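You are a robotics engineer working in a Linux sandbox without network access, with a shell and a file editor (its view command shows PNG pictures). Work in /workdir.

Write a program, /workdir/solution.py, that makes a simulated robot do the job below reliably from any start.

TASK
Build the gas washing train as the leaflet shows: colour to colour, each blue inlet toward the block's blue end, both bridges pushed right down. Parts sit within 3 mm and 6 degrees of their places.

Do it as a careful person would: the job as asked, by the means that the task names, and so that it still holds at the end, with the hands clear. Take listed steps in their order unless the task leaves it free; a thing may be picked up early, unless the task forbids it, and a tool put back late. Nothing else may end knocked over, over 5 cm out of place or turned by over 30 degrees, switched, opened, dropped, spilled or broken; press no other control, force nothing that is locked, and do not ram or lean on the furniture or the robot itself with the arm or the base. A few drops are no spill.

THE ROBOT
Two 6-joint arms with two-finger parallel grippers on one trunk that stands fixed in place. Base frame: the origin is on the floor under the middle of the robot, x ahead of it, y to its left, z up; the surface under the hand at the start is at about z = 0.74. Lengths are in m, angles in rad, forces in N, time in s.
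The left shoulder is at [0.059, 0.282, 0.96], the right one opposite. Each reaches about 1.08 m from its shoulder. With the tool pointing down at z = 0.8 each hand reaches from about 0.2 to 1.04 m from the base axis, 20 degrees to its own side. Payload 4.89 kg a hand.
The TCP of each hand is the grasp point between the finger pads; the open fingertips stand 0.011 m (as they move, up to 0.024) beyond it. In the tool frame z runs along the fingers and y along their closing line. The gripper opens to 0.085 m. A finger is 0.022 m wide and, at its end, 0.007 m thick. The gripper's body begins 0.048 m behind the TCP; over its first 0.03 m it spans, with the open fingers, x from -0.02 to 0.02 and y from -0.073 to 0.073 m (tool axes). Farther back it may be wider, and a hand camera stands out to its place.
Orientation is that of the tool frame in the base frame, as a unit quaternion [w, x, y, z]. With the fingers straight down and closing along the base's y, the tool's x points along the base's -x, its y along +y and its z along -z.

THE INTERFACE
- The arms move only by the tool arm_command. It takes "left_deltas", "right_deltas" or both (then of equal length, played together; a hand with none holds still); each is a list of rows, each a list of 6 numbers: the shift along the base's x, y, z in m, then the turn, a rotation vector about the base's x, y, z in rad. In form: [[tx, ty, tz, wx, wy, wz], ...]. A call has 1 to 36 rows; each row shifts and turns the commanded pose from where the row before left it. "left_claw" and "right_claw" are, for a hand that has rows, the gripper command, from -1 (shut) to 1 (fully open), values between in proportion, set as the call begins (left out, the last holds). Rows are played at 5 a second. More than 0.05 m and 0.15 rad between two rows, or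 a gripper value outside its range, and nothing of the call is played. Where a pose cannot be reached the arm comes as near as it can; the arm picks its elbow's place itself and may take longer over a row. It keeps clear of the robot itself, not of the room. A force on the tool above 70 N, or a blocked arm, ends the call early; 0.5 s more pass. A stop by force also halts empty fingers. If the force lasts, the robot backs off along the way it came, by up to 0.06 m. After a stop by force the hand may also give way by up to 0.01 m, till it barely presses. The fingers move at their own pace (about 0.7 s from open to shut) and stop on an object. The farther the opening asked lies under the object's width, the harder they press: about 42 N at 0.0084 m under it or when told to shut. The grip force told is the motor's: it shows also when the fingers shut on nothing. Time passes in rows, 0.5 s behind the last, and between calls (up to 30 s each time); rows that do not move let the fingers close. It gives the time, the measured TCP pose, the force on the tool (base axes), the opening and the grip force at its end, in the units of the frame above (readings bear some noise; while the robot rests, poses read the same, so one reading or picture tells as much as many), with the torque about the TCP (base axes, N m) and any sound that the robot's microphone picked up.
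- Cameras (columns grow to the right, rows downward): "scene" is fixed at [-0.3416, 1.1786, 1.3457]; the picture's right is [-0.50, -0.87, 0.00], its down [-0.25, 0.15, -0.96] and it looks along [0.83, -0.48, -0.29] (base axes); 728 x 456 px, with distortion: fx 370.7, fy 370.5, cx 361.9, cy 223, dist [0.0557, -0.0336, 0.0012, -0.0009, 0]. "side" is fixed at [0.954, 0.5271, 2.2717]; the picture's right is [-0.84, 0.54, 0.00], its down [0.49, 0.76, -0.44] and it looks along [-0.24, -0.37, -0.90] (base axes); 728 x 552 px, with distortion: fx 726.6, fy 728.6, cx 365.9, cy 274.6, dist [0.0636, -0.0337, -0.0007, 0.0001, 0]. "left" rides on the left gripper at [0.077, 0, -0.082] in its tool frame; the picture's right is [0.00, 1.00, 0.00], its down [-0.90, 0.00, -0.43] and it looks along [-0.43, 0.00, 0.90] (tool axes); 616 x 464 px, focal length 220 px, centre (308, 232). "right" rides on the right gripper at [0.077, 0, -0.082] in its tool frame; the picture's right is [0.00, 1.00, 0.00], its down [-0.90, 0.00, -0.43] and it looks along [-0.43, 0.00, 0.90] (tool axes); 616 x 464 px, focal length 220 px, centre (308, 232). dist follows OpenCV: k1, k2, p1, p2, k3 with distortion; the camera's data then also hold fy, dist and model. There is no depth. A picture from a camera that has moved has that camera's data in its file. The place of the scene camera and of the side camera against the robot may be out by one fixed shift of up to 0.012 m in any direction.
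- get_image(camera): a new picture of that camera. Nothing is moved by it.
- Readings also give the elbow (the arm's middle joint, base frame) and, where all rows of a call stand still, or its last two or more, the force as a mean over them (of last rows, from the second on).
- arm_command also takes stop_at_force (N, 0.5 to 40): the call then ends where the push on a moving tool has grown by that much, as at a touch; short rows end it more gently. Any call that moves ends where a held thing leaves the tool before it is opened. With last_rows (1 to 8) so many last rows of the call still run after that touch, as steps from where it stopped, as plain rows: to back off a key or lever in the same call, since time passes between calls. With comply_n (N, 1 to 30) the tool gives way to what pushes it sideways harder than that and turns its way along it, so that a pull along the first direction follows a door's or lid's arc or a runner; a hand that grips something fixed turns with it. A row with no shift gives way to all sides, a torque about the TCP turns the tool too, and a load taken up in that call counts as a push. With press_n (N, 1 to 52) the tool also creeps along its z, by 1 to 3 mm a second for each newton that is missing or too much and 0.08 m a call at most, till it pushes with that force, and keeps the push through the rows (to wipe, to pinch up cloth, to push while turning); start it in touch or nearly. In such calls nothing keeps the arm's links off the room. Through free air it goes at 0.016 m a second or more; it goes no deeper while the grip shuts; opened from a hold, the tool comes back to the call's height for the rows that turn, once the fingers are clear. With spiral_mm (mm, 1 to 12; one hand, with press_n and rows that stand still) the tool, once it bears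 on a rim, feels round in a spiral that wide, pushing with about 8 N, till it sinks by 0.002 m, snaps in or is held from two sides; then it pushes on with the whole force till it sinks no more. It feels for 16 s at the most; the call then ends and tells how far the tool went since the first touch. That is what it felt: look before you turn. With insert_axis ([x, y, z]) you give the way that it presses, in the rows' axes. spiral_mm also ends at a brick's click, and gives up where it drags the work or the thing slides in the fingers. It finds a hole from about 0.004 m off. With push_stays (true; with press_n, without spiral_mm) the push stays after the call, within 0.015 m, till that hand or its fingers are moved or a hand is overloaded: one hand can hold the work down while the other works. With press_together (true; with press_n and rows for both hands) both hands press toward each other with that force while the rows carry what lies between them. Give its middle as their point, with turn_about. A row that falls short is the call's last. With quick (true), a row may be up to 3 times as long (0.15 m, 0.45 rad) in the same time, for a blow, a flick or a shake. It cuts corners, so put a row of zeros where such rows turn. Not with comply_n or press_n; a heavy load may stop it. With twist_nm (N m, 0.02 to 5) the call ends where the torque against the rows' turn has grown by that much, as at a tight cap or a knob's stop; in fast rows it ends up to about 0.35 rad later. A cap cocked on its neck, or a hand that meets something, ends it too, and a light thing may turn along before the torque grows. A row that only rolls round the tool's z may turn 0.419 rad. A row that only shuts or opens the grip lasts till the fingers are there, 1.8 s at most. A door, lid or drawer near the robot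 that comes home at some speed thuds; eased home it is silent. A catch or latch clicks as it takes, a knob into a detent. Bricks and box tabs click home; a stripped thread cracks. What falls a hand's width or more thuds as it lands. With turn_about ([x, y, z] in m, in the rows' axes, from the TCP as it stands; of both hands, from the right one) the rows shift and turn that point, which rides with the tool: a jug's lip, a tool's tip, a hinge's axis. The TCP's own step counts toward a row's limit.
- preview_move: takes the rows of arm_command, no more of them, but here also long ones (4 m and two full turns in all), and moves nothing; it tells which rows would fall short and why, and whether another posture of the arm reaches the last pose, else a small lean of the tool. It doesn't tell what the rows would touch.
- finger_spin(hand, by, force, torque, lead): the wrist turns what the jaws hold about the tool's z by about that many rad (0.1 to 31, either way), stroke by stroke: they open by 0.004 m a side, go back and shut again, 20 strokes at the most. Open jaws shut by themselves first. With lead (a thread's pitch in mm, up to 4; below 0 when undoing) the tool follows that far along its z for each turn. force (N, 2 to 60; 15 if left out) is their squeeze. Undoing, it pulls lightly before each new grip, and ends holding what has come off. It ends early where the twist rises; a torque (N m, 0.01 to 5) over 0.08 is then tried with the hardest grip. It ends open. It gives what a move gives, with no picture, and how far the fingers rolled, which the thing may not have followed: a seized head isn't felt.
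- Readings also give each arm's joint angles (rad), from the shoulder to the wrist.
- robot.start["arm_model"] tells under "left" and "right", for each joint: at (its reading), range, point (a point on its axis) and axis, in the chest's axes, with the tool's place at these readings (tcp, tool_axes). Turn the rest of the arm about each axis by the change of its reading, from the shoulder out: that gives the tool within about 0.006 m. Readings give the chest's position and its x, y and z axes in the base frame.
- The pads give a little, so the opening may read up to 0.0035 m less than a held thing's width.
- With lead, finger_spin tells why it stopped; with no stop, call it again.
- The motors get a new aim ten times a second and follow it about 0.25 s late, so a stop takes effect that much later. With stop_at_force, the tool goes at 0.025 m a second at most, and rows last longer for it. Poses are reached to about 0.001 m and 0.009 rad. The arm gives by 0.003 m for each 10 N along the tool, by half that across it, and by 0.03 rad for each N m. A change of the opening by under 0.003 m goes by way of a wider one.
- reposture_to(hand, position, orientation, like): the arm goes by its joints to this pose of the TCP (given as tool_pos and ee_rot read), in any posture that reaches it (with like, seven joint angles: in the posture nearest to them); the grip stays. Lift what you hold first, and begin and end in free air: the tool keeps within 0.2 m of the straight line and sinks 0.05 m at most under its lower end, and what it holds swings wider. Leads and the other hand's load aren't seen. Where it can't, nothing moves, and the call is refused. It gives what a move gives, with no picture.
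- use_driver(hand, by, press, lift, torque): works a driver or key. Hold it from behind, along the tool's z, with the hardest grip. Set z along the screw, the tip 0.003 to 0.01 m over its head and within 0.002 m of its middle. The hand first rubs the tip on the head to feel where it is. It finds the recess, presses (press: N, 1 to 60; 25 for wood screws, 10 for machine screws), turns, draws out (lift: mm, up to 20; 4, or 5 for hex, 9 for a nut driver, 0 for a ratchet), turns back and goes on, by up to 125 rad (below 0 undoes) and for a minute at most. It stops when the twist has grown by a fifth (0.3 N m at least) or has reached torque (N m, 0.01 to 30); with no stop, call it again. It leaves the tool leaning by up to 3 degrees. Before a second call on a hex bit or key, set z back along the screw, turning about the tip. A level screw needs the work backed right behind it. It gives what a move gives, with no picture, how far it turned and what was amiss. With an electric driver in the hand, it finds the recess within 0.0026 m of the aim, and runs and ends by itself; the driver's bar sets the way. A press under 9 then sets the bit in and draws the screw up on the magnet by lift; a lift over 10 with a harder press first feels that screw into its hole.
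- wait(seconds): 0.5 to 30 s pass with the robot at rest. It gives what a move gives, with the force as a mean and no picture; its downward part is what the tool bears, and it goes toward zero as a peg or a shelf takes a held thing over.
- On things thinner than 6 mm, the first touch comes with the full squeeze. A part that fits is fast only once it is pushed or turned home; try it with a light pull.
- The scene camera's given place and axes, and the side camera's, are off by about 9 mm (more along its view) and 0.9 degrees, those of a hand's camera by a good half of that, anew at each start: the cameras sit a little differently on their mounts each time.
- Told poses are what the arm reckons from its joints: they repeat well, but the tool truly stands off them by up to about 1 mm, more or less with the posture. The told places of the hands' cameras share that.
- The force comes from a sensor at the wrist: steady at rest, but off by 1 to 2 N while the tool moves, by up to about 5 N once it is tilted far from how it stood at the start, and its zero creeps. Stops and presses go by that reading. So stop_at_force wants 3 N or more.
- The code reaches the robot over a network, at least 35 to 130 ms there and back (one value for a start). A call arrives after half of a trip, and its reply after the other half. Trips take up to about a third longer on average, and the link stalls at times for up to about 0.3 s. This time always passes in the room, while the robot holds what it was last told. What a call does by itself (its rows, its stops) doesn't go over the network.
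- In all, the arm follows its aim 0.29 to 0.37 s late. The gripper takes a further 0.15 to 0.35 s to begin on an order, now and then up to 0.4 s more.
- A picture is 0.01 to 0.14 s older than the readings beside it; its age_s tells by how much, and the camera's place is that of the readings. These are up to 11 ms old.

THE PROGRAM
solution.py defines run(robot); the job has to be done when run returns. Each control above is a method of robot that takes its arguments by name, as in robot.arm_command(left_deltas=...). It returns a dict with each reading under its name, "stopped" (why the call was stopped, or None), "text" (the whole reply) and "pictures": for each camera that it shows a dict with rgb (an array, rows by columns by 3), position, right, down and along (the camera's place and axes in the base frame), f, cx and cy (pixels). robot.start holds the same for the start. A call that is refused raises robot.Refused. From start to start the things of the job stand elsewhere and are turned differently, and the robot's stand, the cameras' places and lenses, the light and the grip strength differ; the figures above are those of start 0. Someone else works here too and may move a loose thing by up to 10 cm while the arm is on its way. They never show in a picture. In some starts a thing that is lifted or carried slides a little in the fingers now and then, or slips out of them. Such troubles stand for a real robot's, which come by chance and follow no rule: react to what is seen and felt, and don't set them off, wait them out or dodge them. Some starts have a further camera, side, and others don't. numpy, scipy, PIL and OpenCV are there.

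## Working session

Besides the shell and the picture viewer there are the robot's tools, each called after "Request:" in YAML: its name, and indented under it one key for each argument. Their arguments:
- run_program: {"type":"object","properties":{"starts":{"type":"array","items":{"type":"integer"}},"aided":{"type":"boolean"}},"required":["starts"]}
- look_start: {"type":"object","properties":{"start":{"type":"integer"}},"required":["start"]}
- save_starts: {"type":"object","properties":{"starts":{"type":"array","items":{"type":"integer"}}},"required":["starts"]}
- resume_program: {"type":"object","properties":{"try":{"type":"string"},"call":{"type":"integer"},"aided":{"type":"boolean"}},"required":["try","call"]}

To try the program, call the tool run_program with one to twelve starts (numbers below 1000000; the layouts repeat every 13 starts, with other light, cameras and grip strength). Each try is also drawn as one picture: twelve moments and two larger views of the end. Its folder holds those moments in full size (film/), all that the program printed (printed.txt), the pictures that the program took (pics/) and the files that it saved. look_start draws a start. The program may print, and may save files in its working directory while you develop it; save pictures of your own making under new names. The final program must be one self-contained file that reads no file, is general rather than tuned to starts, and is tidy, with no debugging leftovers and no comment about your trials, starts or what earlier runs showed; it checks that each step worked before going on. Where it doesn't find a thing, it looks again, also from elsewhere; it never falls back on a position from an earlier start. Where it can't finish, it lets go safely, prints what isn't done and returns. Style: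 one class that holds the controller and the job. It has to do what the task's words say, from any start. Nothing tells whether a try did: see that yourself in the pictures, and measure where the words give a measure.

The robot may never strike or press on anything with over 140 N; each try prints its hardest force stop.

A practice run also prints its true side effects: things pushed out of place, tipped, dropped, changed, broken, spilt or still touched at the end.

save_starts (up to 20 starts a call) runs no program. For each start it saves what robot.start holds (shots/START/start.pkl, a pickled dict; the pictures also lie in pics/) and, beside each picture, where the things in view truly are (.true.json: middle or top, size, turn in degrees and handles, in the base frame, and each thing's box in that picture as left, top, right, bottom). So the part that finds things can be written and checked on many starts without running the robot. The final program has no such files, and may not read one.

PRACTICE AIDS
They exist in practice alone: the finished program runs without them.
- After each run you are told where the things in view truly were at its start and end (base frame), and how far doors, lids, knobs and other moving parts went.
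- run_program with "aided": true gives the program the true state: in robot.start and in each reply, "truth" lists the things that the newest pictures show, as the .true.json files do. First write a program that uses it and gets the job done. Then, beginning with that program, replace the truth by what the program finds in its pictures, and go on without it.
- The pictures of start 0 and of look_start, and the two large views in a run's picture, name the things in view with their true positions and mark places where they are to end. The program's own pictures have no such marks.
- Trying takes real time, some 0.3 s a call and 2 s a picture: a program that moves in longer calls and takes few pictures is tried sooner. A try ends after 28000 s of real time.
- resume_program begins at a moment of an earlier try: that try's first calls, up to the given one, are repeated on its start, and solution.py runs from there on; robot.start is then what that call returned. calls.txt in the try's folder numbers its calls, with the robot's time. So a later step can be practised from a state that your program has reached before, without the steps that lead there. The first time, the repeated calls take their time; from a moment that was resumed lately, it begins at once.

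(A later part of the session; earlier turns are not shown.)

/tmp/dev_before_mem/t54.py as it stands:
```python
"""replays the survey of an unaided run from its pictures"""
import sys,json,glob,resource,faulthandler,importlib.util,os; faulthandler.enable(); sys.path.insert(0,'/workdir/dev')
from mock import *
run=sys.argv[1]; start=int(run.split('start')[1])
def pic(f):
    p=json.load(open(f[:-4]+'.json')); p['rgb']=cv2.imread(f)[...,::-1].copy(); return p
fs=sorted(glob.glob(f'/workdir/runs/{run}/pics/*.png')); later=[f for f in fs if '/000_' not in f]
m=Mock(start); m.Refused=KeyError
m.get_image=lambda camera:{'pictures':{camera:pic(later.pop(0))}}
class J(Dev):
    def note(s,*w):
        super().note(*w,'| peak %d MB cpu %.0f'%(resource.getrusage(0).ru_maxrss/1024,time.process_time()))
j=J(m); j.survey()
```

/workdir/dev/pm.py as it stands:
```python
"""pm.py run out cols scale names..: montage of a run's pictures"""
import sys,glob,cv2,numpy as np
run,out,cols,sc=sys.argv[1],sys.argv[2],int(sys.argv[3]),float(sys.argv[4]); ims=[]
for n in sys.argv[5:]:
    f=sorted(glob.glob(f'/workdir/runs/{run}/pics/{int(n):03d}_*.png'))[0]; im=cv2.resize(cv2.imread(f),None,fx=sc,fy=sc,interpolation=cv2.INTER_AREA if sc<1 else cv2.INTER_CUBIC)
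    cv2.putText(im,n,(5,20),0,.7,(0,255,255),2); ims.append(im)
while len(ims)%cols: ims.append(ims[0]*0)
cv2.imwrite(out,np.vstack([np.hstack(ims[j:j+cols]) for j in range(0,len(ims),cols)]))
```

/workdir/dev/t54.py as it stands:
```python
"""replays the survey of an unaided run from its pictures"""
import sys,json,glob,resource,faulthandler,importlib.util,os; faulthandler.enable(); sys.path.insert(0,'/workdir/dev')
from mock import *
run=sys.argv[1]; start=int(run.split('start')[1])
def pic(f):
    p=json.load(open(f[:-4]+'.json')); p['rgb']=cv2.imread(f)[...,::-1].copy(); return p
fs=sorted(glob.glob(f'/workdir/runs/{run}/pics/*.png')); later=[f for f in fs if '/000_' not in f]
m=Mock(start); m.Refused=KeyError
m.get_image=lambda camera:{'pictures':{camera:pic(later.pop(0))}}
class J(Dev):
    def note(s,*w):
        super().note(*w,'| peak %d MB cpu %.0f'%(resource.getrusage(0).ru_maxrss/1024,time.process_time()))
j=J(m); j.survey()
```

View /workdir/v/a.png

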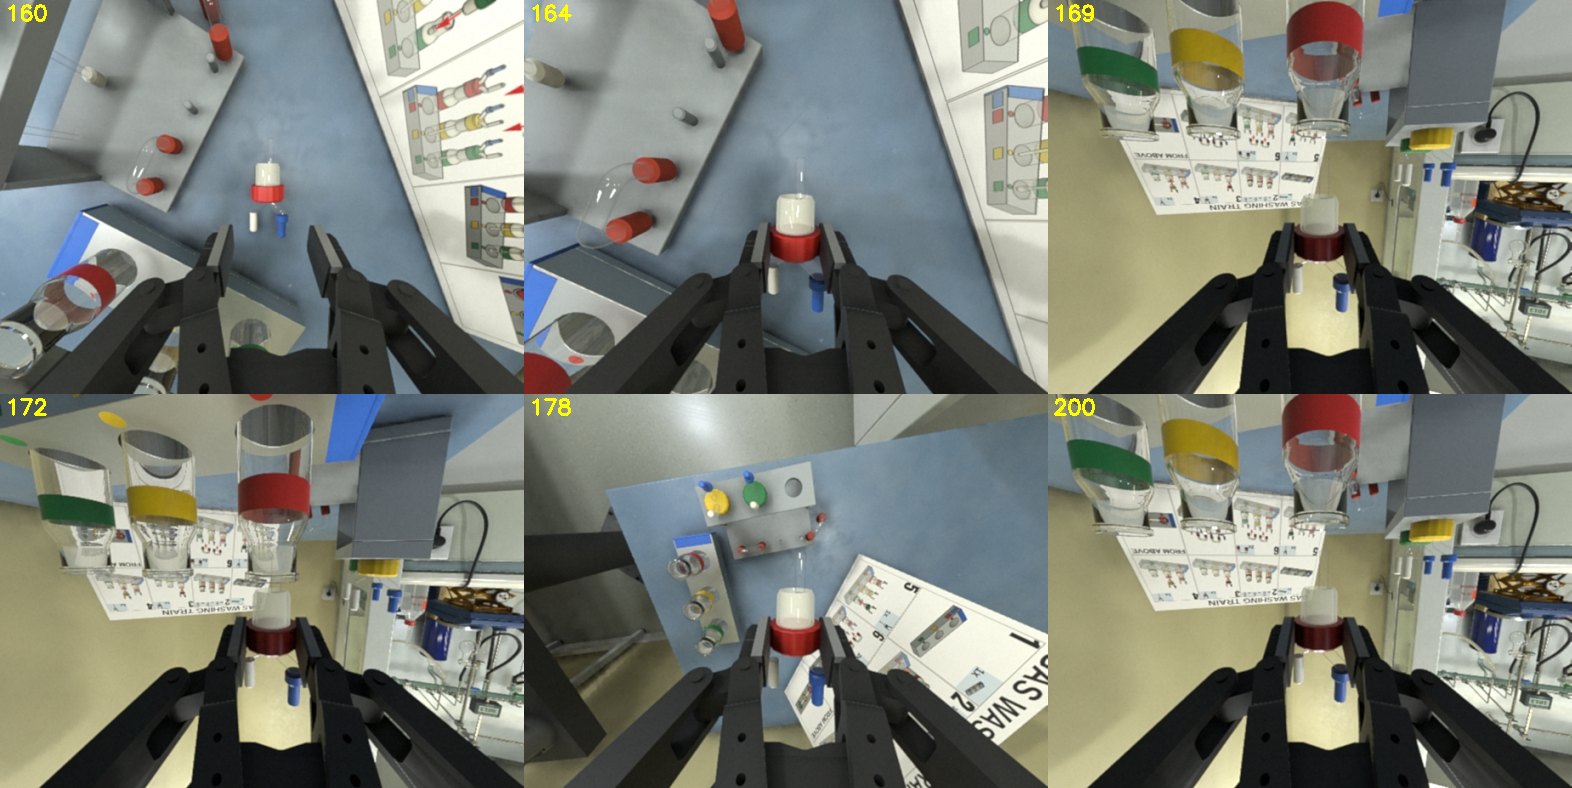

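```bash
cd /workdir; ls runs/027_start2002/pics/*.png | xargs -n1 basename | sed 's/_right.png/r/;s/_left.png/l/' | tr '\n' ' ' | cut -c1-2400; echo; awk '$4=="get_image"{printf "%s ", $2}' runs/027_start2002/calls.txt; tail -1 runs/027_start2002/calls.txt
```

```text
000l 000r 000_scene.png 000_side.png 001r 005r 008r 010r 013r 015r 018r 021r 024r 026r 029r 031r 034r 037r 041r 046r 050r 052r 056r 061r 063r 067r 072r 075r 079r 084r 087r 090r 095r 102r 104r 107r 109r 111r 114r 116r 118r 121r 124r 129r 132r 136r 140r 142r 145r 148r 153r 156r 163r 165r 169r 173r 178r 180r 183r 185r 190r 192r 195r 201r 203r 206r 211r 213r 215r 217r 220r 225r 228r 230r 233r 235r 239r 243r 245r 249r 254r 256r 260r 264r 266r 268r 270r 274r 278r 281r 288r 290r 293r 297r 302r 304r 307r 310r 314r 317r 320r 325r 328r 332r 335r 338r 340r 343r 347r 353r 355r 359r 363r 365r 367r 369r 373r 381r 383r 385r 387r 389r 392r 394r 396r 398r 400r 403r 408r 412r 418r 420r 424r 428r 434r 436r 438r 440r 442r 445r 447r 449r 451r 453r 456r 460r 464r 470r 472r 475r 479r 487r 489r 491r 493r 495r 497r 499r 501r 503r 506r 509r 513r 517r 519r 522r 526r 528r 531r 533r 535r 

2.0 10.0 13.4 16.9 20.4 23.9 26.3 31.6 36.9 41.6 45.7 49.6 53.6 80.5 87.6 96.1 104.3 105.7 113.9 121.4 123.5 128.3 136.0 142.0 150.4 158.2 160.5 164.6 173.7 186.5 190.4 194.3 198.3 202.9 206.8 210.8 214.7 235.2 244.6 252.7 258.1 266.4 274.3 277.4 283.7 293.5 301.6 308.2 322.0 327.1 335.2 342.7 356.0 358.4 362.3 368.6 380.3 384.8 390.4 404.7 406.2 409.1 416.4 420.9 425.1 430.3 434.1 441.6 451.7 453.2 459.3 460.9 468.2 478.5 485.7 493.3 506.4 510.1 513.4 520.7 525.2 529.3 534.5 541.2 552.5 561.9 575.8 580.3 587.1 595.4 607.8 609.6 615.6 623.0 633.1 639.4 647.4 659.6 663.0 670.6 675.1 685.5 689.4 697.0 705.8 718.2 719.6 728.8 737.6 742.1 745.6 751.9 759.0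 778.0 781.9 785.9 789.8 794.1 798.0 801.9 805.8 816.7 823.0 835.0 842.5 863.0 876.9 881.4 887.6 895.8 917.6 921.5 925.5 929.4 934.1 938.1 942.0 946.0 957.1 962.3 968.4 976.3 989.6 1004.2 1010.5 1021.3 1029.7 1056.0 1059.9 1063.9 1067.8 1072.0 1075.9 1079.8 1083.7 1094.8 1099.9 1110.0 1118.4 1133.2 1134.5 1141.9 1152.2 1157.4 1159.7 1165.5 1171.0 483 1177.2 s arm_command
```

```bash
cd /workdir; python3 dev/pm.py 027_start2002 v/a.png 4 0.62 90 95 102 129 367 369 373 381 424 428 434 456 475 479 487 509
```

```text
(no output)
```

View /workdir/v/a.png

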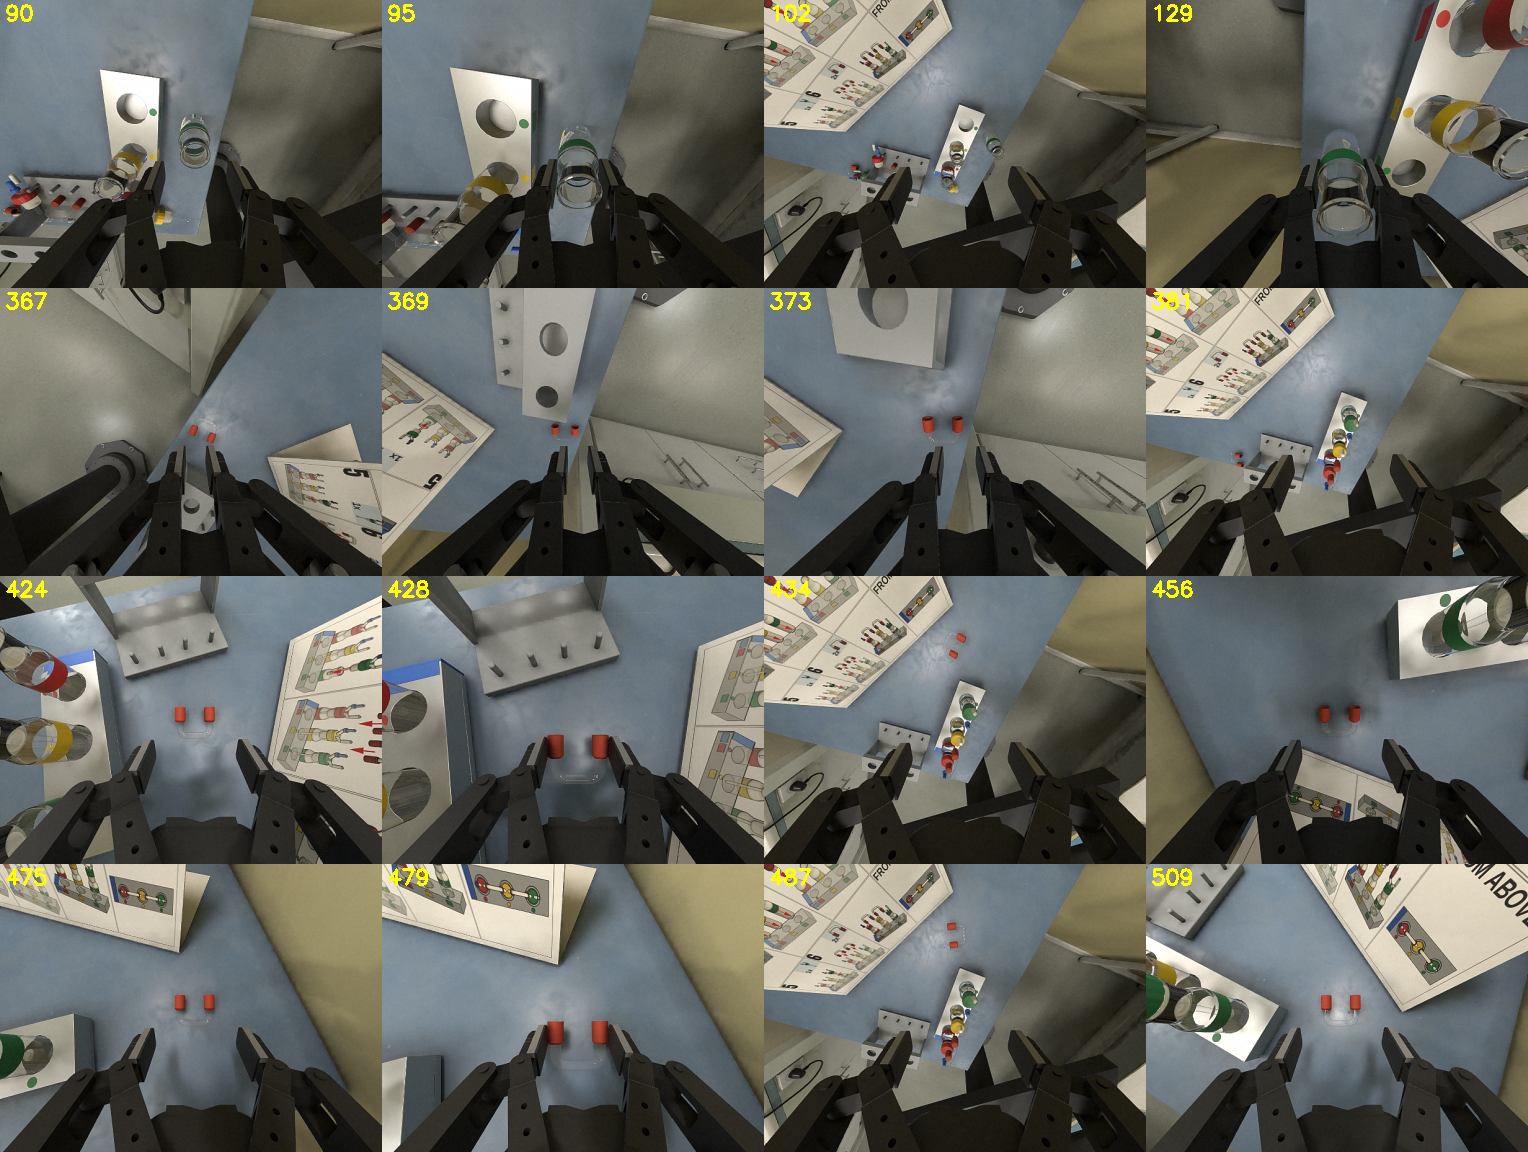

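```bash
cd /workdir; sed -n 80,140p dev/dry.py | cut -c1-220; cat > /tmp/mem.py <<'E'
import sys,resource,runpy
sys.argv=sys.argv[1:]
try: runpy.run_path(sys.argv[0],run_name='__main__')
finally: print('peak MB',resource.getrusage(0).ru_maxrss/1024,resource.getrusage(-1).ru_maxrss/1024)
E
timeout 500 python3 /tmp/mem.py dev/dry.py L9 2>&1 | tail -3 | cut -c1-250
```

```text
    return clearance(placed(pose[None],part.skin),obstacles_of(others))[0]<margin
def recombine(seed):
    r=np.random.default_rng(seed); keys=sorted(L); l=r.choice(keys); T=table_frame(l)
    def borrowed(i,k): return T@invert(table_frame(k))@L[k]['poses'][i]
    done=[]
    def put(i,make,margin):
        for _ in range(600):
            q=make()
            if q is None: continue
            sk=placed(q[None],models[i].skin)[0]
            if beyond(sk,L[l]['sides']).max()>-.003 and i!=2: continue
            if done and clash(models[i],q,done,margin): continue
            m=moved(models[i],q)
            if any(clash(o,o.pose,[m],margin) for o in done[3:]): continue
            done.append(m); return
        raise OverflowError
    put(0,lambda:shift(np.r_[r.normal(0,.012,2),0])@borrowed(0,r.choice(keys))@upright((0,0,0),r.normal(0,.08)+np.pi*(r.random()<.2)),.005)
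    put(1,lambda:shift(np.r_[r.normal(0,.003,2),0])@borrowed(1,r.choice(keys)),.005)
    put(2,lambda:borrowed(2,r.choice(keys)),.005)
    for i in range(3,11):
        same=[n for n in range(3,11) if models[n].kind==models[i].kind and (models[i].kind!='head' or (n==6)==(i==6))]
        def make():
            k,n=r.choice(keys),r.choice(same); P=L[k]['poses']; sk=placed(P[n][None],models[n].skin)[0]
            rack=moved(models[1],P[1]); block=moved(models[0],P[0])
            if models[n].kind!='bottle' and clash(models[n],P[n],[rack],.003): return done[1].pose@invert(P[1])@P[n]
            if sk[:,2].min()>.745 or models[n].kind!='bottle' and clash(models[n],P[n],[moved(m,q) for m,q in zip(models,P) if m is not models[n]],.002): return None
            q=borrowed(r.choice(same if r.random()<.5 else range(3,11)),r.choice(keys))
            out=upright(np.r_[q[:2,3]+r.normal(0,.03,2),P[n][2,3]],r.uniform(0,7))@frame(P[n][:3,:3])
            return None if clash(models[i],out,done[:2],.003) else out
        def checked():
            q=make()
            if q is None or len(done)>3 and clash(models[i],q,done[3:],.002) or clash(models[i],q,[done[0],done[2]],.002): return None
            return q
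        put(i,checked,-1)
    return l,[m.pose for m in done]
def rehearse(name,seed=0,verbose=False):
    if name[0]=='L':
        l=int(name[1:]); r=np.random.default_rng(seed)
        poses=[q if i<3 else q@twist(r.normal(0,1,6)*(.0004,.0004,.0004,.01*(i>5),.01*(i>5),.01)) for i,q in enumerate(L[l]['poses'])]
    else:
        for k in range(20):
            try: l,poses=recombine(int(name)+100000*k); break
            except OverflowError: pass
    j=Dry(l,poses,seed,verbose); t=time.time()
    import io,contextlib
    with contextlib.redirect_stdout(sys.stdout if verbose else io.StringIO()): j.work()
    bad=[p.name for p in j.unfinished()]
    print(name,'s%d'%seed,'stand',l,'FAIL '+bad[0] if bad else 'ok','%.0fs'%(time.time()-t),' '.join(j.events),j.setbacks or '',flush=True)
    return j
if __name__=='__main__':
    for a in sys.argv[1:]:
        if a=='-v': continue
        name,_,seed=a.partition(':'); rehearse(name,int(seed or 0),'-v' in sys.argv)
L9 s0 stand 9 ok 52s rbo:r0.6 ybo:r0.5 gbo:r0.5 rhe~l8.5 rhe:r4.0 yhe:r1.4 ghe:r1.2 bbr:r0.5 bbr:r2.9 
peak MB 234.65234375 0.0
```

Request:
save_starts:
  starts: [2002,2011,2009]

```text
shots/2002: start.pkl, pics/000_scene.true.json, pics/000_right.true.json, pics/000_left.true.json, pics/000_side.true.json
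shots/2011: start.pkl, pics/000_scene.true.json, pics/000_right.true.json, pics/000_left.true.json, pics/000_side.true.json
shots/2009: start.pkl, pics/000_scene.true.json, pics/000_right.true.json, pics/000_left.true.json, pics/000_side.true.json
```

```bash
cd /workdir; export OMP_NUM_THREADS=1 OPENBLAS_NUM_THREADS=1; (for r in 027_start2002 027_start2009; do echo == $r; timeout 250 python3 dev/t54.py $r 2>&1 | cut -c1-170 | tail -19; done > /tmp/a.txt) & (echo == 2011; timeout 250 python3 dev/t54.py 027_start2011 2>&1 | cut -c1-170 | tail -19 > /tmp/b.txt); wait; cat /tmp/a.txt /tmp/b.txt
```

```text
== 2011
== 027_start2002
[1 p2 t0] standing <block [ 595.9 -116.1  736.5] yaw -45.1 tilt 0.1 sup 0.97/276> | peak 167 MB cpu 4
[18 p10 t31] calibrated <block [ 599.  -120.8  740. ] yaw -45.5 tilt 0.0 sup 0.98/2208> [-4.   2.4 -2.4 -2.3 -3.5  7.6] 8 | peak 167 MB cpu 4
[18 p10 t31] bundled [-4.   2.4 -2.4 -2.3 -3.5  7.6] [0.98] | peak 167 MB cpu 5
[18 p10 t31] standing <rack [596.3  90.6 740. ] yaw -42.2 tilt 0.0 sup 0.97/1431> | peak 171 MB cpu 6
[18 p10 t31] sides [-707.1  707.1  240.1 -707.1 -707.1  190.7  707.1 -707.1 -936.5] | peak 171 MB cpu 6
[26 p14 t44] standing <rack [596.3  90.6 740. ] yaw -42.2 tilt 0.0 sup 0.97/2457> | peak 171 MB cpu 7
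[26 p14 t44] standing <leaflet [921.1 -11.3 740.2] yaw -78.2 tilt 0.0 sup 0.95/502> | peak 223 MB cpu 10
[26 p14 t44] bundled [-4.   2.2 -2.4 -2.7 -3.5  7.9] [0.98, 0.97] | peak 223 MB cpu 11
[26 p14 t44] found <red bottle [ 839.6 -288.6  739.7] yaw -0.0 tilt 0.0 sup 0.88/315> | peak 233 MB cpu 17
[26 p14 t44] found <yellow bottle [451.7 -92.1 739.9] yaw 0.0 tilt 0.0 sup 0.95/307> | peak 233 MB cpu 18
[26 p14 t44] found <green bottle [ 570.1 -223.3  739.2] yaw 2.7 tilt 0.4 sup 0.90/479> | peak 233 MB cpu 20
[26 p14 t44] found <red head [662.1 130.6 768.9] yaw 60.3 tilt 90.2 sup 0.87/720> | peak 266 MB cpu 22
[26 p14 t44] found <yellow head [440.2 -32.7 756.7] yaw 72.9 tilt 79.2 sup 0.81/728> | peak 267 MB cpu 23
[26 p14 t44] found <green head [619.1 217.6 756.5] yaw -3.9 tilt 80.6 sup 0.84/346> | peak 267 MB cpu 25
[26 p14 t44] found <bridge [603.2  88.2 752.4] yaw -138.7 tilt 0.3 sup 0.95/229> | peak 267 MB cpu 27
[26 p14 t44] found <bridge [646.3 242.6 751. ] yaw 147.1 tilt 99.0 sup 0.85/216> | peak 267 MB cpu 29
[26 p14 t44] bundled [-4.   2.2 -2.4 -2.7 -3.2  7.9] [0.99, 0.99, 0.88, 0.95, 0.89, 0.87, 0.8, 0.84, 0.95, 0.84] | peak 267 MB cpu 31
['VmPeak:\t  646604 kB\n', 'VmHWM:\t  273488 kB\n', 'Threads:\t2\n']
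== 027_start2009
[1 p2 t0] standing <block [ 423.1 -564.5  745.2] yaw 84.4 tilt 0.5 sup 0.89/276> | peak 167 MB cpu 3
[18 p10 t32] calibrated <block [ 419.8 -567.7  740. ] yaw 84.8 tilt 0.0 sup 0.96/2208> [-4.1 -1.7  4.7  7.9  4.1 -4.8] 8 | peak 167 MB cpu 4
[18 p10 t32] bundled [-4.4 -1.8  4.7  7.8  4.7 -5.6] [0.96] | peak 167 MB cpu 4
[18 p10 t32] standing <rack [ 594.6 -455.4  739.8] yaw -89.6 tilt 0.0 sup 0.82/1427> | peak 167 MB cpu 6
[18 p10 t32] sides [    0.   1000.    337.9 -1000.      0.    292.3    -0.  -1000.  -1030.2] | peak 167 MB cpu 6
[26 p14 t45] standing <rack [ 594.9 -455.3  739.7] yaw -89.6 tilt 0.0 sup 0.82/2454> | peak 167 MB cpu 7
[26 p14 t45] standing <leaflet [ 758.3 -759.6  740.1] yaw -125.1 tilt 0.0 sup 0.94/503> | peak 220 MB cpu 10
[26 p14 t45] bundled [-3.2 -2.   3.3  7.3  1.5 -4.8] [0.98, 0.83] | peak 220 MB cpu 10
[26 p14 t45] found <red bottle [ 475.1 -768.9  739.2] yaw -9.8 tilt 3.9 sup 0.87/419> | peak 220 MB cpu 17
[26 p14 t45] found <yellow bottle none> | peak 220 MB cpu 18
[26 p14 t45] found <green bottle [ 328.8 -388.5  740. ] yaw 0.0 tilt 0.0 sup 0.83/467> | peak 220 MB cpu 19
[26 p14 t45] found <red head [ 651.3 -421.1  840.6] yaw -89.8 tilt 0.4 sup 0.86/672> | peak 249 MB cpu 21
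[26 p14 t45] found <yellow head [ 760.5 -517.2  758. ] yaw -166.4 tilt 85.3 sup 0.86/863> | peak 250 MB cpu 23
[26 p14 t45] found <green head [ 595.  -421.2  840.8] yaw -90.3 tilt 0.2 sup 0.87/667> | peak 250 MB cpu 25
[26 p14 t45] found <bridge [ 660.6 -492.1  751.9] yaw 26.1 tilt 1.3 sup 0.89/334> | peak 250 MB cpu 26
[26 p14 t45] found <bridge [ 523.3 -478.7  752.6] yaw 151.2 tilt 2.0 sup 0.88/330> | peak 250 MB cpu 28
[26 p14 t45] bundled [-3.2 -1.9  3.2  7.6  1.4 -4.7] [0.97, 0.96, 0.83, 0.83, 0.87, 0.86, 0.87, 0.88, 0.87] | peak 250 MB cpu 29
[34 p18 t58] found <yellow bottle [ 418.2 -393.1  740.1] yaw -0.0 tilt 0.0 sup 0.88/241> | peak 250 MB cpu 31
['VmPeak:\t  629556 kB\n', 'VmHWM:\t  256512 kB\n', 'Threads:\t2\n']
[1 p2 t0] standing <block [ 647.5 -117.8  745.3] yaw -91.0 tilt 0.3 sup 0.99/276> | peak 167 MB cpu 3
[18 p10 t32] calibrated <block [ 647.5 -123.4  740. ] yaw -90.4 tilt 0.0 sup 0.97/2208> [-6.5  0.9  1.6  1.7  0.3 -8. ] 8 | peak 167 MB cpu 4
[18 p10 t32] bundled [-6.5  0.9  1.6  1.7  0.4 -8. ] [0.97] | peak 167 MB cpu 4
[18 p10 t32] standing <rack [795.    7.1 740. ] yaw -87.6 tilt 0.0 sup 0.81/1504> | peak 173 MB cpu 6
[18 p10 t32] sides [    0.   1000.   -104.6 -1000.      0.    490.     -0.  -1000.   -585.9] | peak 173 MB cpu 6
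[26 p14 t45] standing <rack [794.9   7.2 740.1] yaw -87.6 tilt 0.0 sup 0.79/2476> | peak 173 MB cpu 7
[26 p14 t45] standing <leaflet [ 951.5 -316.4  740.1] yaw -120.9 tilt 0.0 sup 0.94/474> | peak 233 MB cpu 11
[26 p14 t45] bundled [-6.2 -0.1  1.6 -0.2 -0.4 -8.8] [0.98, 0.8] | peak 233 MB cpu 11
[26 p14 t45] found <red bottle [ 669.5 -421.5  739.8] yaw 0.0 tilt 0.0 sup 0.84/533> | peak 233 MB cpu 17
[26 p14 t45] found <yellow bottle [556.2  15.3 740. ] yaw -0.0 tilt 0.0 sup 0.87/383> | peak 233 MB cpu 19
[26 p14 t45] found <green bottle [ 534.3 -220.1  739.9] yaw -0.0 tilt 0.0 sup 0.89/398> | peak 233 MB cpu 20
[26 p14 t45] found <red head [874.9  89.2 756.7] yaw 88.0 tilt 92.6 sup 0.82/195> | peak 264 MB cpu 22
[26 p14 t45] found <yellow head [737.3  39.3 841.1] yaw -87.7 tilt 0.3 sup 0.87/867> | peak 269 MB cpu 24
[26 p14 t45] found <green head [793.2  41.2 841.1] yaw -87.8 tilt 0.4 sup 0.86/747> | peak 269 MB cpu 26
[26 p14 t45] found <bridge [756.7 -37.7 758.7] yaw -177.8 tilt 2.1 sup 0.96/419> | peak 269 MB cpu 28
[26 p14 t45] found <bridge [886.1 -20.5 749.1] yaw 48.1 tilt 16.6 sup 0.90/355> | peak 269 MB cpu 30
[26 p14 t45] bundled [-6.1 -0.3  1.4 -0.9 -0.5 -8.9] [0.98, 0.94, 0.85, 0.87, 0.89, 0.86, 0.87, 0.86, 0.96, 0.9] | peak 269 MB cpu 32
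['VmPeak:\t  678952 kB\n', 'VmHWM:\t  276280 kB\n', 'Threads:\t2\n']
```

```bash
cd /workdir; python3 dev/build.py; cp solution.py dev/final_028.py.txt; python3 - <<'E'
import ast,re
t=open('/workdir/solution.py').read(); tree=ast.parse(t)
names=[n.name for n in ast.walk(tree) if isinstance(n,ast.FunctionDef)]+[x.id for n in tree.body if isinstance(n,ast.Assign) for tg in n.targets for x in ast.walk(tg) if isinstance(x,ast.Name)]
print('unused',[n for n in names if len(re.findall(r'\b'+n+r'\b',t))<2], 'classes',[n.name for n in ast.walk(tree) if isinstance(n,ast.ClassDef)])
print(re.findall(r'.*(?:open\(|pickle|truth|note\().*',t))
E
```

```text
2016 lines; longest 120
unused ['__init__'] classes ['GasTrain']
[]
```

Request:
run_program:
  starts: [3003,3004,3005,3006,3007,3008,3009]

```text
start 3003: the program ran to its end; ended at 754 s after 317 calls; force stops 0; side effects: none; picture: runs/030_start3003/film.png
truly, at the start (base frame, m): bottle block middle [0.598, -0.12, 0.757], turned -46.0 degrees; red banded gas bottle middle [0.841, -0.289, 0.792], turned -5.0 degrees; red bottle head middle [0.666, 0.128, 0.769], turned 60.0 degrees; yellow banded gas bottle middle [0.452, -0.092, 0.792], turned -15.0 degrees; yellow bottle head middle [0.426, -0.04, 0.753], turned 71.0 degrees; green banded gas bottle middle [0.571, -0.224, 0.792], turned -12.0 degrees; green bottle head middle [0.608, 0.206, 0.754], turned -7.0 degrees; glass bridge middle [0.604, 0.088, 0.775], turned -139.0 degrees; glass bridge middle [0.659, 0.261, 0.747], turned -34.0 degrees; head rack middle [0.597, 0.09, 0.79], turned -42.0 degrees; right hotplate plug middle [0.628, 0.529, 0.786], turned -45.0 degrees
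truly, at the end (base frame, m): bottle block middle [0.598, -0.12, 0.757], turned -46.0 degrees; red banded gas bottle middle [0.547, -0.067, 0.801], turned -5.0 degrees; red bottle head middle [0.547, -0.066, 0.857], turned -43.0 degrees; yellow banded gas bottle middle [0.6, -0.122, 0.801], turned -16.0 degrees; yellow bottle head middle [0.6, -0.121, 0.837], turned -46.0 degrees; green banded gas bottle middle [0.653, -0.175, 0.801], turned -13.0 degrees; green bottle head middle [0.653, -0.175, 0.837], turned -45.0 degrees; glass bridge middle [0.575, -0.094, 0.915], turned 133.0 degrees; glass bridge middle [0.626, -0.149, 0.915], turned -46.0 degrees
The gas washing train is built.

start 3004: the program ran to its end; ended at 888 s after 361 calls; force stops 0; side effects: none; picture: runs/030_start3004/film.png
truly, at the start (base frame, m): bottle block middle [0.565, -0.203, 0.757], turned -37.0 degrees; red banded gas bottle middle [0.837, -0.357, 0.792], turned -111.0 degrees; red bottle head middle [0.65, -0.021, 0.757], turned -24.0 degrees; yellow banded gas bottle middle [0.468, -0.01, 0.792], turned 98.0 degrees; yellow bottle head middle [0.563, 0.056, 0.823], turned -45.0 degrees; green banded gas bottle middle [0.543, -0.033, 0.792], turned 136.0 degrees; green bottle head middle [0.707, 0.121, 0.763], turned 151.0 degrees; glass bridge middle [0.63, 0.012, 0.781], turned 45.0 degrees; glass bridge middle [0.686, 0.069, 0.781], turned 45.0 degrees; head rack middle [0.627, 0.071, 0.79], turned -45.0 degrees; gas train leaflet middle [0.979, -0.044, 0.873], turned -89.0 degrees; right hotplate plug middle [0.663, 0.494, 0.786], turned -45.0 degrees
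truly, at the end (base frame, m): bottle block middle [0.565, -0.203, 0.757], turned -37.0 degrees; red banded gas bottle middle [0.506, -0.159, 0.801], turned -142.0 degrees; red bottle head middle [0.506, -0.159, 0.857], turned -36.0 degrees; yellow banded gas bottle middle [0.567, -0.204, 0.801], turned 76.0 degrees; yellow bottle head middle [0.566, -0.204, 0.837], turned -37.0 degrees; green banded gas bottle middle [0.628, -0.251, 0.801], turned 121.0 degrees; green bottle head middle [0.627, -0.251, 0.837], turned -39.0 degrees; glass bridge middle [0.537, -0.182, 0.915], turned -36.0 degrees; glass bridge middle [0.598, -0.227, 0.915], turned -37.0 degrees
Looking again: the red head has slipped on its way.
Looking again: the green head has slipped.
The gas washing train is built.

start 3005: the program ran to its end; ended at 568 s after 249 calls; force stops 0; side effects: none; picture: runs/030_start3005/film.png
truly, at the start (base frame, m): bottle block middle [0.651, -0.186, 0.757], turned -39.0 degrees; red banded gas bottle middle [0.627, -0.306, 0.792], turned 87.0 degrees; red bottle head middle [0.782, 0.149, 0.757], turned -131.0 degrees; yellow banded gas bottle middle [0.492, -0.027, 0.792], turned 62.0 degrees; yellow bottle head middle [0.557, 0.059, 0.823], turned -49.0 degrees; green banded gas bottle middle [0.462, -0.151, 0.792], turned -165.0 degrees; green bottle head middle [0.475, -0.103, 0.754], turned 96.0 degrees; glass bridge middle [0.621, 0.011, 0.781], turned 41.0 degrees; glass bridge middle [0.685, 0.09, 0.775], turned -154.0 degrees; head rack middle [0.622, 0.07, 0.79], turned -49.0 degrees; right hotplate plug middle [0.663, 0.494, 0.786], turned -45.0 degrees; gas train leaflet middle [0.928, -0.063, 0.873], turned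 -82.0 degrees
truly, at the end (base frame, m): bottle block middle [0.651, -0.186, 0.757], turned -39.0 degrees; red banded gas bottle middle [0.593, -0.14, 0.801], turned 112.0 degrees; red bottle head middle [0.593, -0.14, 0.857], turned -38.0 degrees; yellow banded gas bottle middle [0.653, -0.187, 0.801], turned 38.0 degrees; yellow bottle head middle [0.653, -0.187, 0.837], turned -39.0 degrees; green banded gas bottle middle [0.713, -0.235, 0.801], turned 157.0 degrees; green bottle head middle [0.712, -0.235, 0.837], turned -37.0 degrees; glass bridge middle [0.623, -0.164, 0.915], turned -38.0 degrees; glass bridge middle [0.683, -0.212, 0.915], turned 140.0 degrees
The gas washing train is built.

start 3006: the program ran to its end; ended at 655 s after 290 calls; force stops 0; side effects: none; picture: runs/030_start3006/film.png
truly, at the start (base frame, m): bottle block middle [0.582, -0.17, 0.757], turned 155.0 degrees; red banded gas bottle middle [0.796, -0.284, 0.792], turned -167.0 degrees; red bottle head middle [0.653, 0.127, 0.843], turned -45.0 degrees; yellow banded gas bottle middle [0.668, 0.219, 0.792], turned 31.0 degrees; yellow bottle head middle [0.466, 0.019, 0.755], turned -105.0 degrees; green banded gas bottle middle [0.441, -0.033, 0.792], turned -75.0 degrees; green bottle head middle [0.707, 0.205, 0.754], turned 3.0 degrees; glass bridge middle [0.629, 0.01, 0.775], turned 46.0 degrees; glass bridge middle [0.697, 0.06, 0.781], turned 45.0 degrees; head rack middle [0.638, 0.062, 0.79], turned -45.0 degrees; right hotplate plug middle [0.663, 0.494, 0.786], turned -45.0 degrees; gas train leaflet middle [0.938, -0.054, 0.873], turned -83.0 degrees
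truly, at the end (base frame, m): bottle block middle [0.582, -0.17, 0.757], turned 155.0 degrees; red banded gas bottle middle [0.65, -0.201, 0.801], turned -177.0 degrees; red bottle head middle [0.65, -0.201, 0.857], turned 154.0 degrees; yellow banded gas bottle middle [0.58, -0.168, 0.801], turned -69.0 degrees; yellow bottle head middle [0.581, -0.169, 0.837], turned 155.0 degrees; green banded gas bottle middle [0.511, -0.137, 0.801], turned -84.0 degrees; green bottle head middle [0.512, -0.137, 0.837], turned 155.0 degrees; glass bridge middle [0.546, -0.153, 0.915], turned -23.0 degrees; glass bridge middle [0.615, -0.184, 0.915], turned -24.0 degrees
The gas washing train is built.

start 3007: the program ran to its end; ended at 654 s after 277 calls; force stops 0; side effects: none; picture: runs/030_start3007/film.png
truly, at the start (base frame, m): bottle block middle [0.641, -0.14, 0.757], turned -46.0 degrees; red banded gas bottle middle [0.622, -0.315, 0.792], turned -5.0 degrees; red bottle head middle [0.672, 0.216, 0.756], turned 18.0 degrees; yellow banded gas bottle middle [0.471, -0.129, 0.792], turned -36.0 degrees; yellow bottle head middle [0.574, 0.047, 0.823], turned -45.0 degrees; green banded gas bottle middle [0.483, 0.039, 0.792], turned -43.0 degrees; green bottle head middle [0.613, 0.087, 0.823], turned -45.0 degrees; glass bridge middle [0.641, 0.003, 0.781], turned 45.0 degrees; glass bridge middle [0.66, 0.177, 0.763], turned -45.0 degrees; head rack middle [0.638, 0.062, 0.79], turned -45.0 degrees; right hotplate plug middle [0.663, 0.494, 0.786], turned -45.0 degrees
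truly, at the end (base frame, m): bottle block middle [0.641, -0.14, 0.757], turned -46.0 degrees; red banded gas bottle middle [0.59, -0.088, 0.801], turned 9.0 degrees; red bottle head middle [0.59, -0.088, 0.857], turned -47.0 degrees; yellow banded gas bottle middle [0.643, -0.142, 0.801], turned -22.0 degrees; yellow bottle head middle [0.643, -0.142, 0.837], turned -46.0 degrees; green banded gas bottle middle [0.696, -0.196, 0.801], turned -97.0 degrees; green bottle head middle [0.696, -0.196, 0.837], turned -45.0 degrees; glass bridge middle [0.616, -0.115, 0.915], turned 136.0 degrees; glass bridge middle [0.669, -0.169, 0.915], turned -46.0 degrees
Looking again: the bridge has moved.
The gas washing train is built.

start 3008: the program ran to its end; ended at 723 s after 318 calls; force stops 0; side effects: none; picture: runs/030_start3008/film.png
truly, at the start (base frame, m): bottle block middle [0.338, -0.527, 0.757], turned 93.0 degrees; red banded gas bottle middle [0.27, -0.727, 0.792], turned 178.0 degrees; red bottle head middle [0.518, -0.596, 0.756], turned -120.0 degrees; yellow banded gas bottle middle [0.415, -0.316, 0.792], turned 170.0 degrees; yellow bottle head middle [0.72, -0.35, 0.754], turned -55.0 degrees; green banded gas bottle middle [0.31, -0.36, 0.792], turned -90.0 degrees; green bottle head middle [0.468, -0.329, 0.754], turned 128.0 degrees; glass bridge middle [0.505, -0.451, 0.781], turned 0.0 degrees; glass bridge middle [0.592, -0.424, 0.775], turned 14.0 degrees; gas train leaflet middle [0.675, -0.702, 0.873], turned -128.0 degrees; head rack middle [0.545, -0.407, 0.79], turned -90.0 degrees
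truly, at the end (base frame, m): bottle block middle [0.338, -0.527, 0.757], turned 93.0 degrees; red banded gas bottle middle [0.343, -0.6, 0.801], turned -148.0 degrees; red bottle head middle [0.343, -0.601, 0.857], turned 92.0 degrees; yellow banded gas bottle middle [0.339, -0.524, 0.801], turned 152.0 degrees; yellow bottle head middle [0.339, -0.524, 0.837], turned 92.0 degrees; green banded gas bottle middle [0.334, -0.449, 0.801], turned -101.0 degrees; green bottle head middle [0.334, -0.449, 0.837], turned 94.0 degrees; glass bridge middle [0.341, -0.562, 0.915], turned -86.0 degrees; glass bridge middle [0.337, -0.486, 0.915], turned 94.0 degrees; head rack middle [0.545, -0.408, 0.79], turned -90.0 degrees
The gas washing train is built.

start 3009: the program ran to its end; ended at 615 s after 273 calls; force stops 0; side effects: none; picture: runs/030_start3009/film.png
truly, at the start (base frame, m): bottle block middle [0.39, -0.567, 0.757], turned -93.0 degrees; red banded gas bottle middle [0.358, -0.783, 0.792], turned -103.0 degrees; red bottle head middle [0.782, -0.428, 0.756], turned -102.0 degrees; yellow banded gas bottle middle [0.302, -0.584, 0.792], turned 160.0 degrees; yellow bottle head middle [0.332, -0.458, 0.754], turned 177.0 degrees; green banded gas bottle middle [0.337, -0.33, 0.792], turned -158.0 degrees; green bottle head middle [0.67, -0.312, 0.754], turned -80.0 degrees; glass bridge middle [0.505, -0.451, 0.781], turned 0.0 degrees; glass bridge middle [0.543, -0.42, 0.775], turned -175.0 degrees; head rack middle [0.545, -0.408, 0.79], turned -90.0 degrees
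truly, at the end (base frame, m): bottle block middle [0.39, -0.567, 0.757], turned -93.0 degrees; red banded gas bottle middle [0.395, -0.493, 0.801], turned -46.0 degrees; red bottle head middle [0.395, -0.492, 0.857], turned -93.0 degrees; yellow banded gas bottle middle [0.39, -0.569, 0.801], turned 172.0 degrees; yellow bottle head middle [0.39, -0.568, 0.837], turned -94.0 degrees; green banded gas bottle middle [0.387, -0.645, 0.801], turned 128.0 degrees; green bottle head middle [0.386, -0.644, 0.837], turned -93.0 degrees; glass bridge middle [0.393, -0.53, 0.915], turned -94.0 degrees; glass bridge middle [0.388, -0.607, 0.915], turned 87.0 degrees; head rack middle [0.545, -0.408, 0.79], turned -90.0 degrees
The gas washing train is built.
```

Request:
run_program:
  starts: [3010,3011,3012,3013,3014,3015]

```text
start 3010: the program ran to its end; ended at 567 s after 234 calls; force stops 0; side effects: none; picture: runs/031_start3010/film.png
truly, at the start (base frame, m): bottle block middle [0.419, -0.572, 0.757], turned 85.0 degrees; red banded gas bottle middle [0.474, -0.766, 0.792], turned 55.0 degrees; red bottle head middle [0.651, -0.423, 0.843], turned -90.0 degrees; yellow banded gas bottle middle [0.418, -0.395, 0.792], turned 84.0 degrees; yellow bottle head middle [0.757, -0.503, 0.755], turned -167.0 degrees; green banded gas bottle middle [0.328, -0.39, 0.792], turned 101.0 degrees; green bottle head middle [0.595, -0.423, 0.823], turned -90.0 degrees; glass bridge middle [0.523, -0.481, 0.775], turned -29.0 degrees; glass bridge middle [0.66, -0.494, 0.775], turned 26.0 degrees; head rack middle [0.595, -0.458, 0.79], turned -90.0 degrees; gas train leaflet middle [0.758, -0.763, 0.873], turned -125.0 degrees
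truly, at the end (base frame, m): bottle block middle [0.419, -0.572, 0.757], turned 85.0 degrees; red banded gas bottle middle [0.413, -0.646, 0.801], turned 64.0 degrees; red bottle head middle [0.413, -0.647, 0.857], turned 84.0 degrees; yellow banded gas bottle middle [0.419, -0.571, 0.801], turned 79.0 degrees; yellow bottle head middle [0.419, -0.572, 0.837], turned 84.0 degrees; green banded gas bottle middle [0.426, -0.494, 0.801], turned 100.0 degrees; green bottle head middle [0.426, -0.495, 0.837], turned 85.0 degrees; glass bridge middle [0.416, -0.609, 0.915], turned 87.0 degrees; glass bridge middle [0.423, -0.533, 0.915], turned 85.0 degrees
The gas washing train is built.

start 3011: the program ran to its end; ended at 747 s after 321 calls; force stops 0; side effects: none; picture: runs/031_start3011/film.png
truly, at the start (base frame, m): bottle block middle [0.665, -0.213, 0.757], turned -54.0 degrees; red banded gas bottle middle [0.879, -0.356, 0.792], turned 30.0 degrees; red bottle head middle [0.49, -0.148, 0.756], turned 49.0 degrees; yellow banded gas bottle middle [0.563, -0.247, 0.792], turned 142.0 degrees; yellow bottle head middle [0.524, -0.053, 0.754], turned -44.0 degrees; green banded gas bottle middle [0.495, -0.211, 0.792], turned -5.0 degrees; green bottle head middle [0.838, 0.115, 0.754], turned 129.0 degrees; glass bridge middle [0.695, -0.065, 0.781], turned 40.0 degrees; glass bridge middle [0.732, 0.004, 0.775], turned 74.0 degrees; head rack middle [0.698, -0.006, 0.79], turned -50.0 degrees; right hotplate plug middle [0.734, 0.423, 0.786], turned -45.0 degrees
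truly, at the end (base frame, m): bottle block middle [0.665, -0.213, 0.757], turned -54.0 degrees; red banded gas bottle middle [0.622, -0.154, 0.801], turned 36.0 degrees; red bottle head middle [0.622, -0.154, 0.857], turned -53.0 degrees; yellow banded gas bottle middle [0.666, -0.214, 0.801], turned 148.0 degrees; yellow bottle head middle [0.666, -0.214, 0.837], turned -55.0 degrees; green banded gas bottle middle [0.711, -0.276, 0.801], turned 17.0 degrees; green bottle head middle [0.711, -0.275, 0.837], turned -54.0 degrees; glass bridge middle [0.645, -0.184, 0.915], turned 127.0 degrees; glass bridge middle [0.689, -0.245, 0.915], turned 126.0 degrees
Looking again: the green head has slipped on its way.
The gas washing train is built.

start 3012: the program ran to its end; ended at 666 s after 292 calls; force stops 0; side effects: none; picture: runs/031_start3012/film.png
truly, at the start (base frame, m): bottle block middle [0.646, -0.121, 0.757], turned -90.0 degrees; red banded gas bottle middle [0.669, -0.422, 0.792], turned 145.0 degrees; red bottle head middle [0.87, 0.089, 0.757], turned 90.0 degrees; yellow banded gas bottle middle [0.555, 0.016, 0.792], turned -138.0 degrees; yellow bottle head middle [0.736, 0.04, 0.823], turned -88.0 degrees; green banded gas bottle middle [0.533, -0.22, 0.792], turned -177.0 degrees; green bottle head middle [0.792, 0.042, 0.823], turned -88.0 degrees; glass bridge middle [0.756, -0.038, 0.781], turned 2.0 degrees; glass bridge middle [0.889, -0.015, 0.77], turned -132.0 degrees; head rack middle [0.794, 0.007, 0.79], turned -88.0 degrees; gas train leaflet middle [0.951, -0.315, 0.873], turned -121.0 degrees
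truly, at the end (base frame, m): bottle block middle [0.646, -0.121, 0.757], turned -90.0 degrees; red banded gas bottle middle [0.648, -0.048, 0.801], turned -155.0 degrees; red bottle head middle [0.648, -0.047, 0.857], turned -90.0 degrees; yellow banded gas bottle middle [0.647, -0.123, 0.801], turned -138.0 degrees; yellow bottle head middle [0.647, -0.122, 0.837], turned -89.0 degrees; green banded gas bottle middle [0.647, -0.199, 0.801], turned 178.0 degrees; green bottle head middle [0.647, -0.198, 0.837], turned -91.0 degrees; glass bridge middle [0.648, -0.085, 0.915], turned -90.0 degrees; glass bridge middle [0.648, -0.161, 0.915], turned -90.0 degrees
The gas washing train is built.

start 3013: the program ran to its end; ended at 607 s after 270 calls; force stops 0; side effects: none; picture: runs/031_start3013/film.png
truly, at the start (base frame, m): bottle block middle [0.406, -0.533, 0.757], turned -89.0 degrees; red banded gas bottle middle [0.319, -0.374, 0.792], turned 69.0 degrees; red bottle head middle [0.761, -0.281, 0.756], turned -86.0 degrees; yellow banded gas bottle middle [0.406, -0.287, 0.792], turned 148.0 degrees; yellow bottle head middle [0.339, -0.28, 0.756], turned -134.0 degrees; green banded gas bottle middle [0.317, -0.603, 0.792], turned 123.0 degrees; green bottle head middle [0.545, -0.323, 0.823], turned -90.0 degrees; glass bridge middle [0.505, -0.401, 0.781], turned 0.0 degrees; glass bridge middle [0.585, -0.401, 0.781], turned 0.0 degrees; gas train leaflet middle [0.699, -0.667, 0.873], turned -130.0 degrees; head rack middle [0.545, -0.358, 0.79], turned -90.0 degrees; right hotplate plug middle [0.868, -0.07, 0.786], turned -90.0 degrees
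truly, at the end (base frame, m): bottle block middle [0.406, -0.533, 0.757], turned -89.0 degrees; red banded gas bottle middle [0.404, -0.459, 0.801], turned 70.0 degrees; red bottle head middle [0.405, -0.458, 0.857], turned -89.0 degrees; yellow banded gas bottle middle [0.406, -0.534, 0.801], turned 74.0 degrees; yellow bottle head middle [0.406, -0.534, 0.837], turned -89.0 degrees; green banded gas bottle middle [0.407, -0.611, 0.801], turned 131.0 degrees; green bottle head middle [0.406, -0.61, 0.837], turned -90.0 degrees; glass bridge middle [0.406, -0.573, 0.915], turned 91.0 degrees; glass bridge middle [0.405, -0.497, 0.915], turned -89.0 degrees; head rack middle [0.545, -0.358, 0.79], turned -90.0 degrees
The gas washing train is built.

start 3014: the program ran to its end; ended at 610 s after 252 calls; force stops 0; side effects: none; picture: runs/031_start3014/film.png
truly, at the start (base frame, m): bottle block middle [0.377, -0.555, 0.757], turned -86.0 degrees; red banded gas bottle middle [0.296, -0.841, 0.792], turned -147.0 degrees; red bottle head middle [0.751, -0.327, 0.756], turned -72.0 degrees; yellow banded gas bottle middle [0.331, -0.358, 0.792], turned 153.0 degrees; yellow bottle head middle [0.291, -0.494, 0.753], turned 118.0 degrees; green banded gas bottle middle [0.28, -0.431, 0.792], turned -56.0 degrees; green bottle head middle [0.426, -0.44, 0.754], turned -142.0 degrees; glass bridge middle [0.509, -0.418, 0.775], turned -145.0 degrees; glass bridge middle [0.592, -0.441, 0.781], turned 4.0 degrees; right hotplate plug middle [0.868, -0.12, 0.786], turned -90.0 degrees
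truly, at the end (base frame, m): bottle block middle [0.377, -0.555, 0.757], turned -86.0 degrees; red banded gas bottle middle [0.371, -0.481, 0.801], turned -68.0 degrees; red bottle head middle [0.371, -0.481, 0.857], turned -85.0 degrees; yellow banded gas bottle middle [0.378, -0.557, 0.801], turned 128.0 degrees; yellow bottle head middle [0.378, -0.557, 0.837], turned -85.0 degrees; green banded gas bottle middle [0.382, -0.634, 0.801], turned -96.0 degrees; green bottle head middle [0.382, -0.633, 0.837], turned -86.0 degrees; glass bridge middle [0.38, -0.596, 0.915], turned -88.0 degrees; glass bridge middle [0.375, -0.52, 0.915], turned -85.0 degrees; head rack middle [0.55, -0.4, 0.79], turned -86.0 degrees
The gas washing train is built.

start 3015: the program ran to its end; ended at 602 s after 253 calls; force stops 0; side effects: none; picture: runs/031_start3015/film.png
truly, at the start (base frame, m): bottle block middle [0.394, -0.5, 0.757], turned -85.0 degrees; red banded gas bottle middle [0.299, -0.661, 0.792], turned -98.0 degrees; red bottle head middle [0.293, -0.352, 0.757], turned 163.0 degrees; yellow banded gas bottle middle [0.29, -0.59, 0.792], turned -158.0 degrees; yellow bottle head middle [0.651, -0.368, 0.806], turned 141.0 degrees; green banded gas bottle middle [0.307, -0.301, 0.792], turned -65.0 degrees; green bottle head middle [0.307, -0.387, 0.754], turned -41.0 degrees; glass bridge middle [0.505, -0.401, 0.781], turned 0.0 degrees; glass bridge middle [0.585, -0.401, 0.781], turned 0.0 degrees; head rack middle [0.545, -0.358, 0.79], turned -90.0 degrees; gas train leaflet middle [0.681, -0.665, 0.873], turned -121.0 degrees
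truly, at the end (base frame, m): bottle block middle [0.394, -0.5, 0.757], turned -85.0 degrees; red banded gas bottle middle [0.388, -0.427, 0.801], turned -93.0 degrees; red bottle head middle [0.388, -0.426, 0.857], turned -85.0 degrees; yellow banded gas bottle middle [0.395, -0.502, 0.801], turned -108.0 degrees; yellow bottle head middle [0.395, -0.502, 0.837], turned -86.0 degrees; green banded gas bottle middle [0.4, -0.578, 0.801], turned -137.0 degrees; green bottle head middle [0.4, -0.577, 0.837], turned -86.0 degrees; glass bridge middle [0.392, -0.464, 0.915], turned -85.0 degrees; glass bridge middle [0.397, -0.54, 0.915], turned -86.0 degrees; head rack middle [0.545, -0.358, 0.79], turned -90.0 degrees
The gas washing train is built.
```

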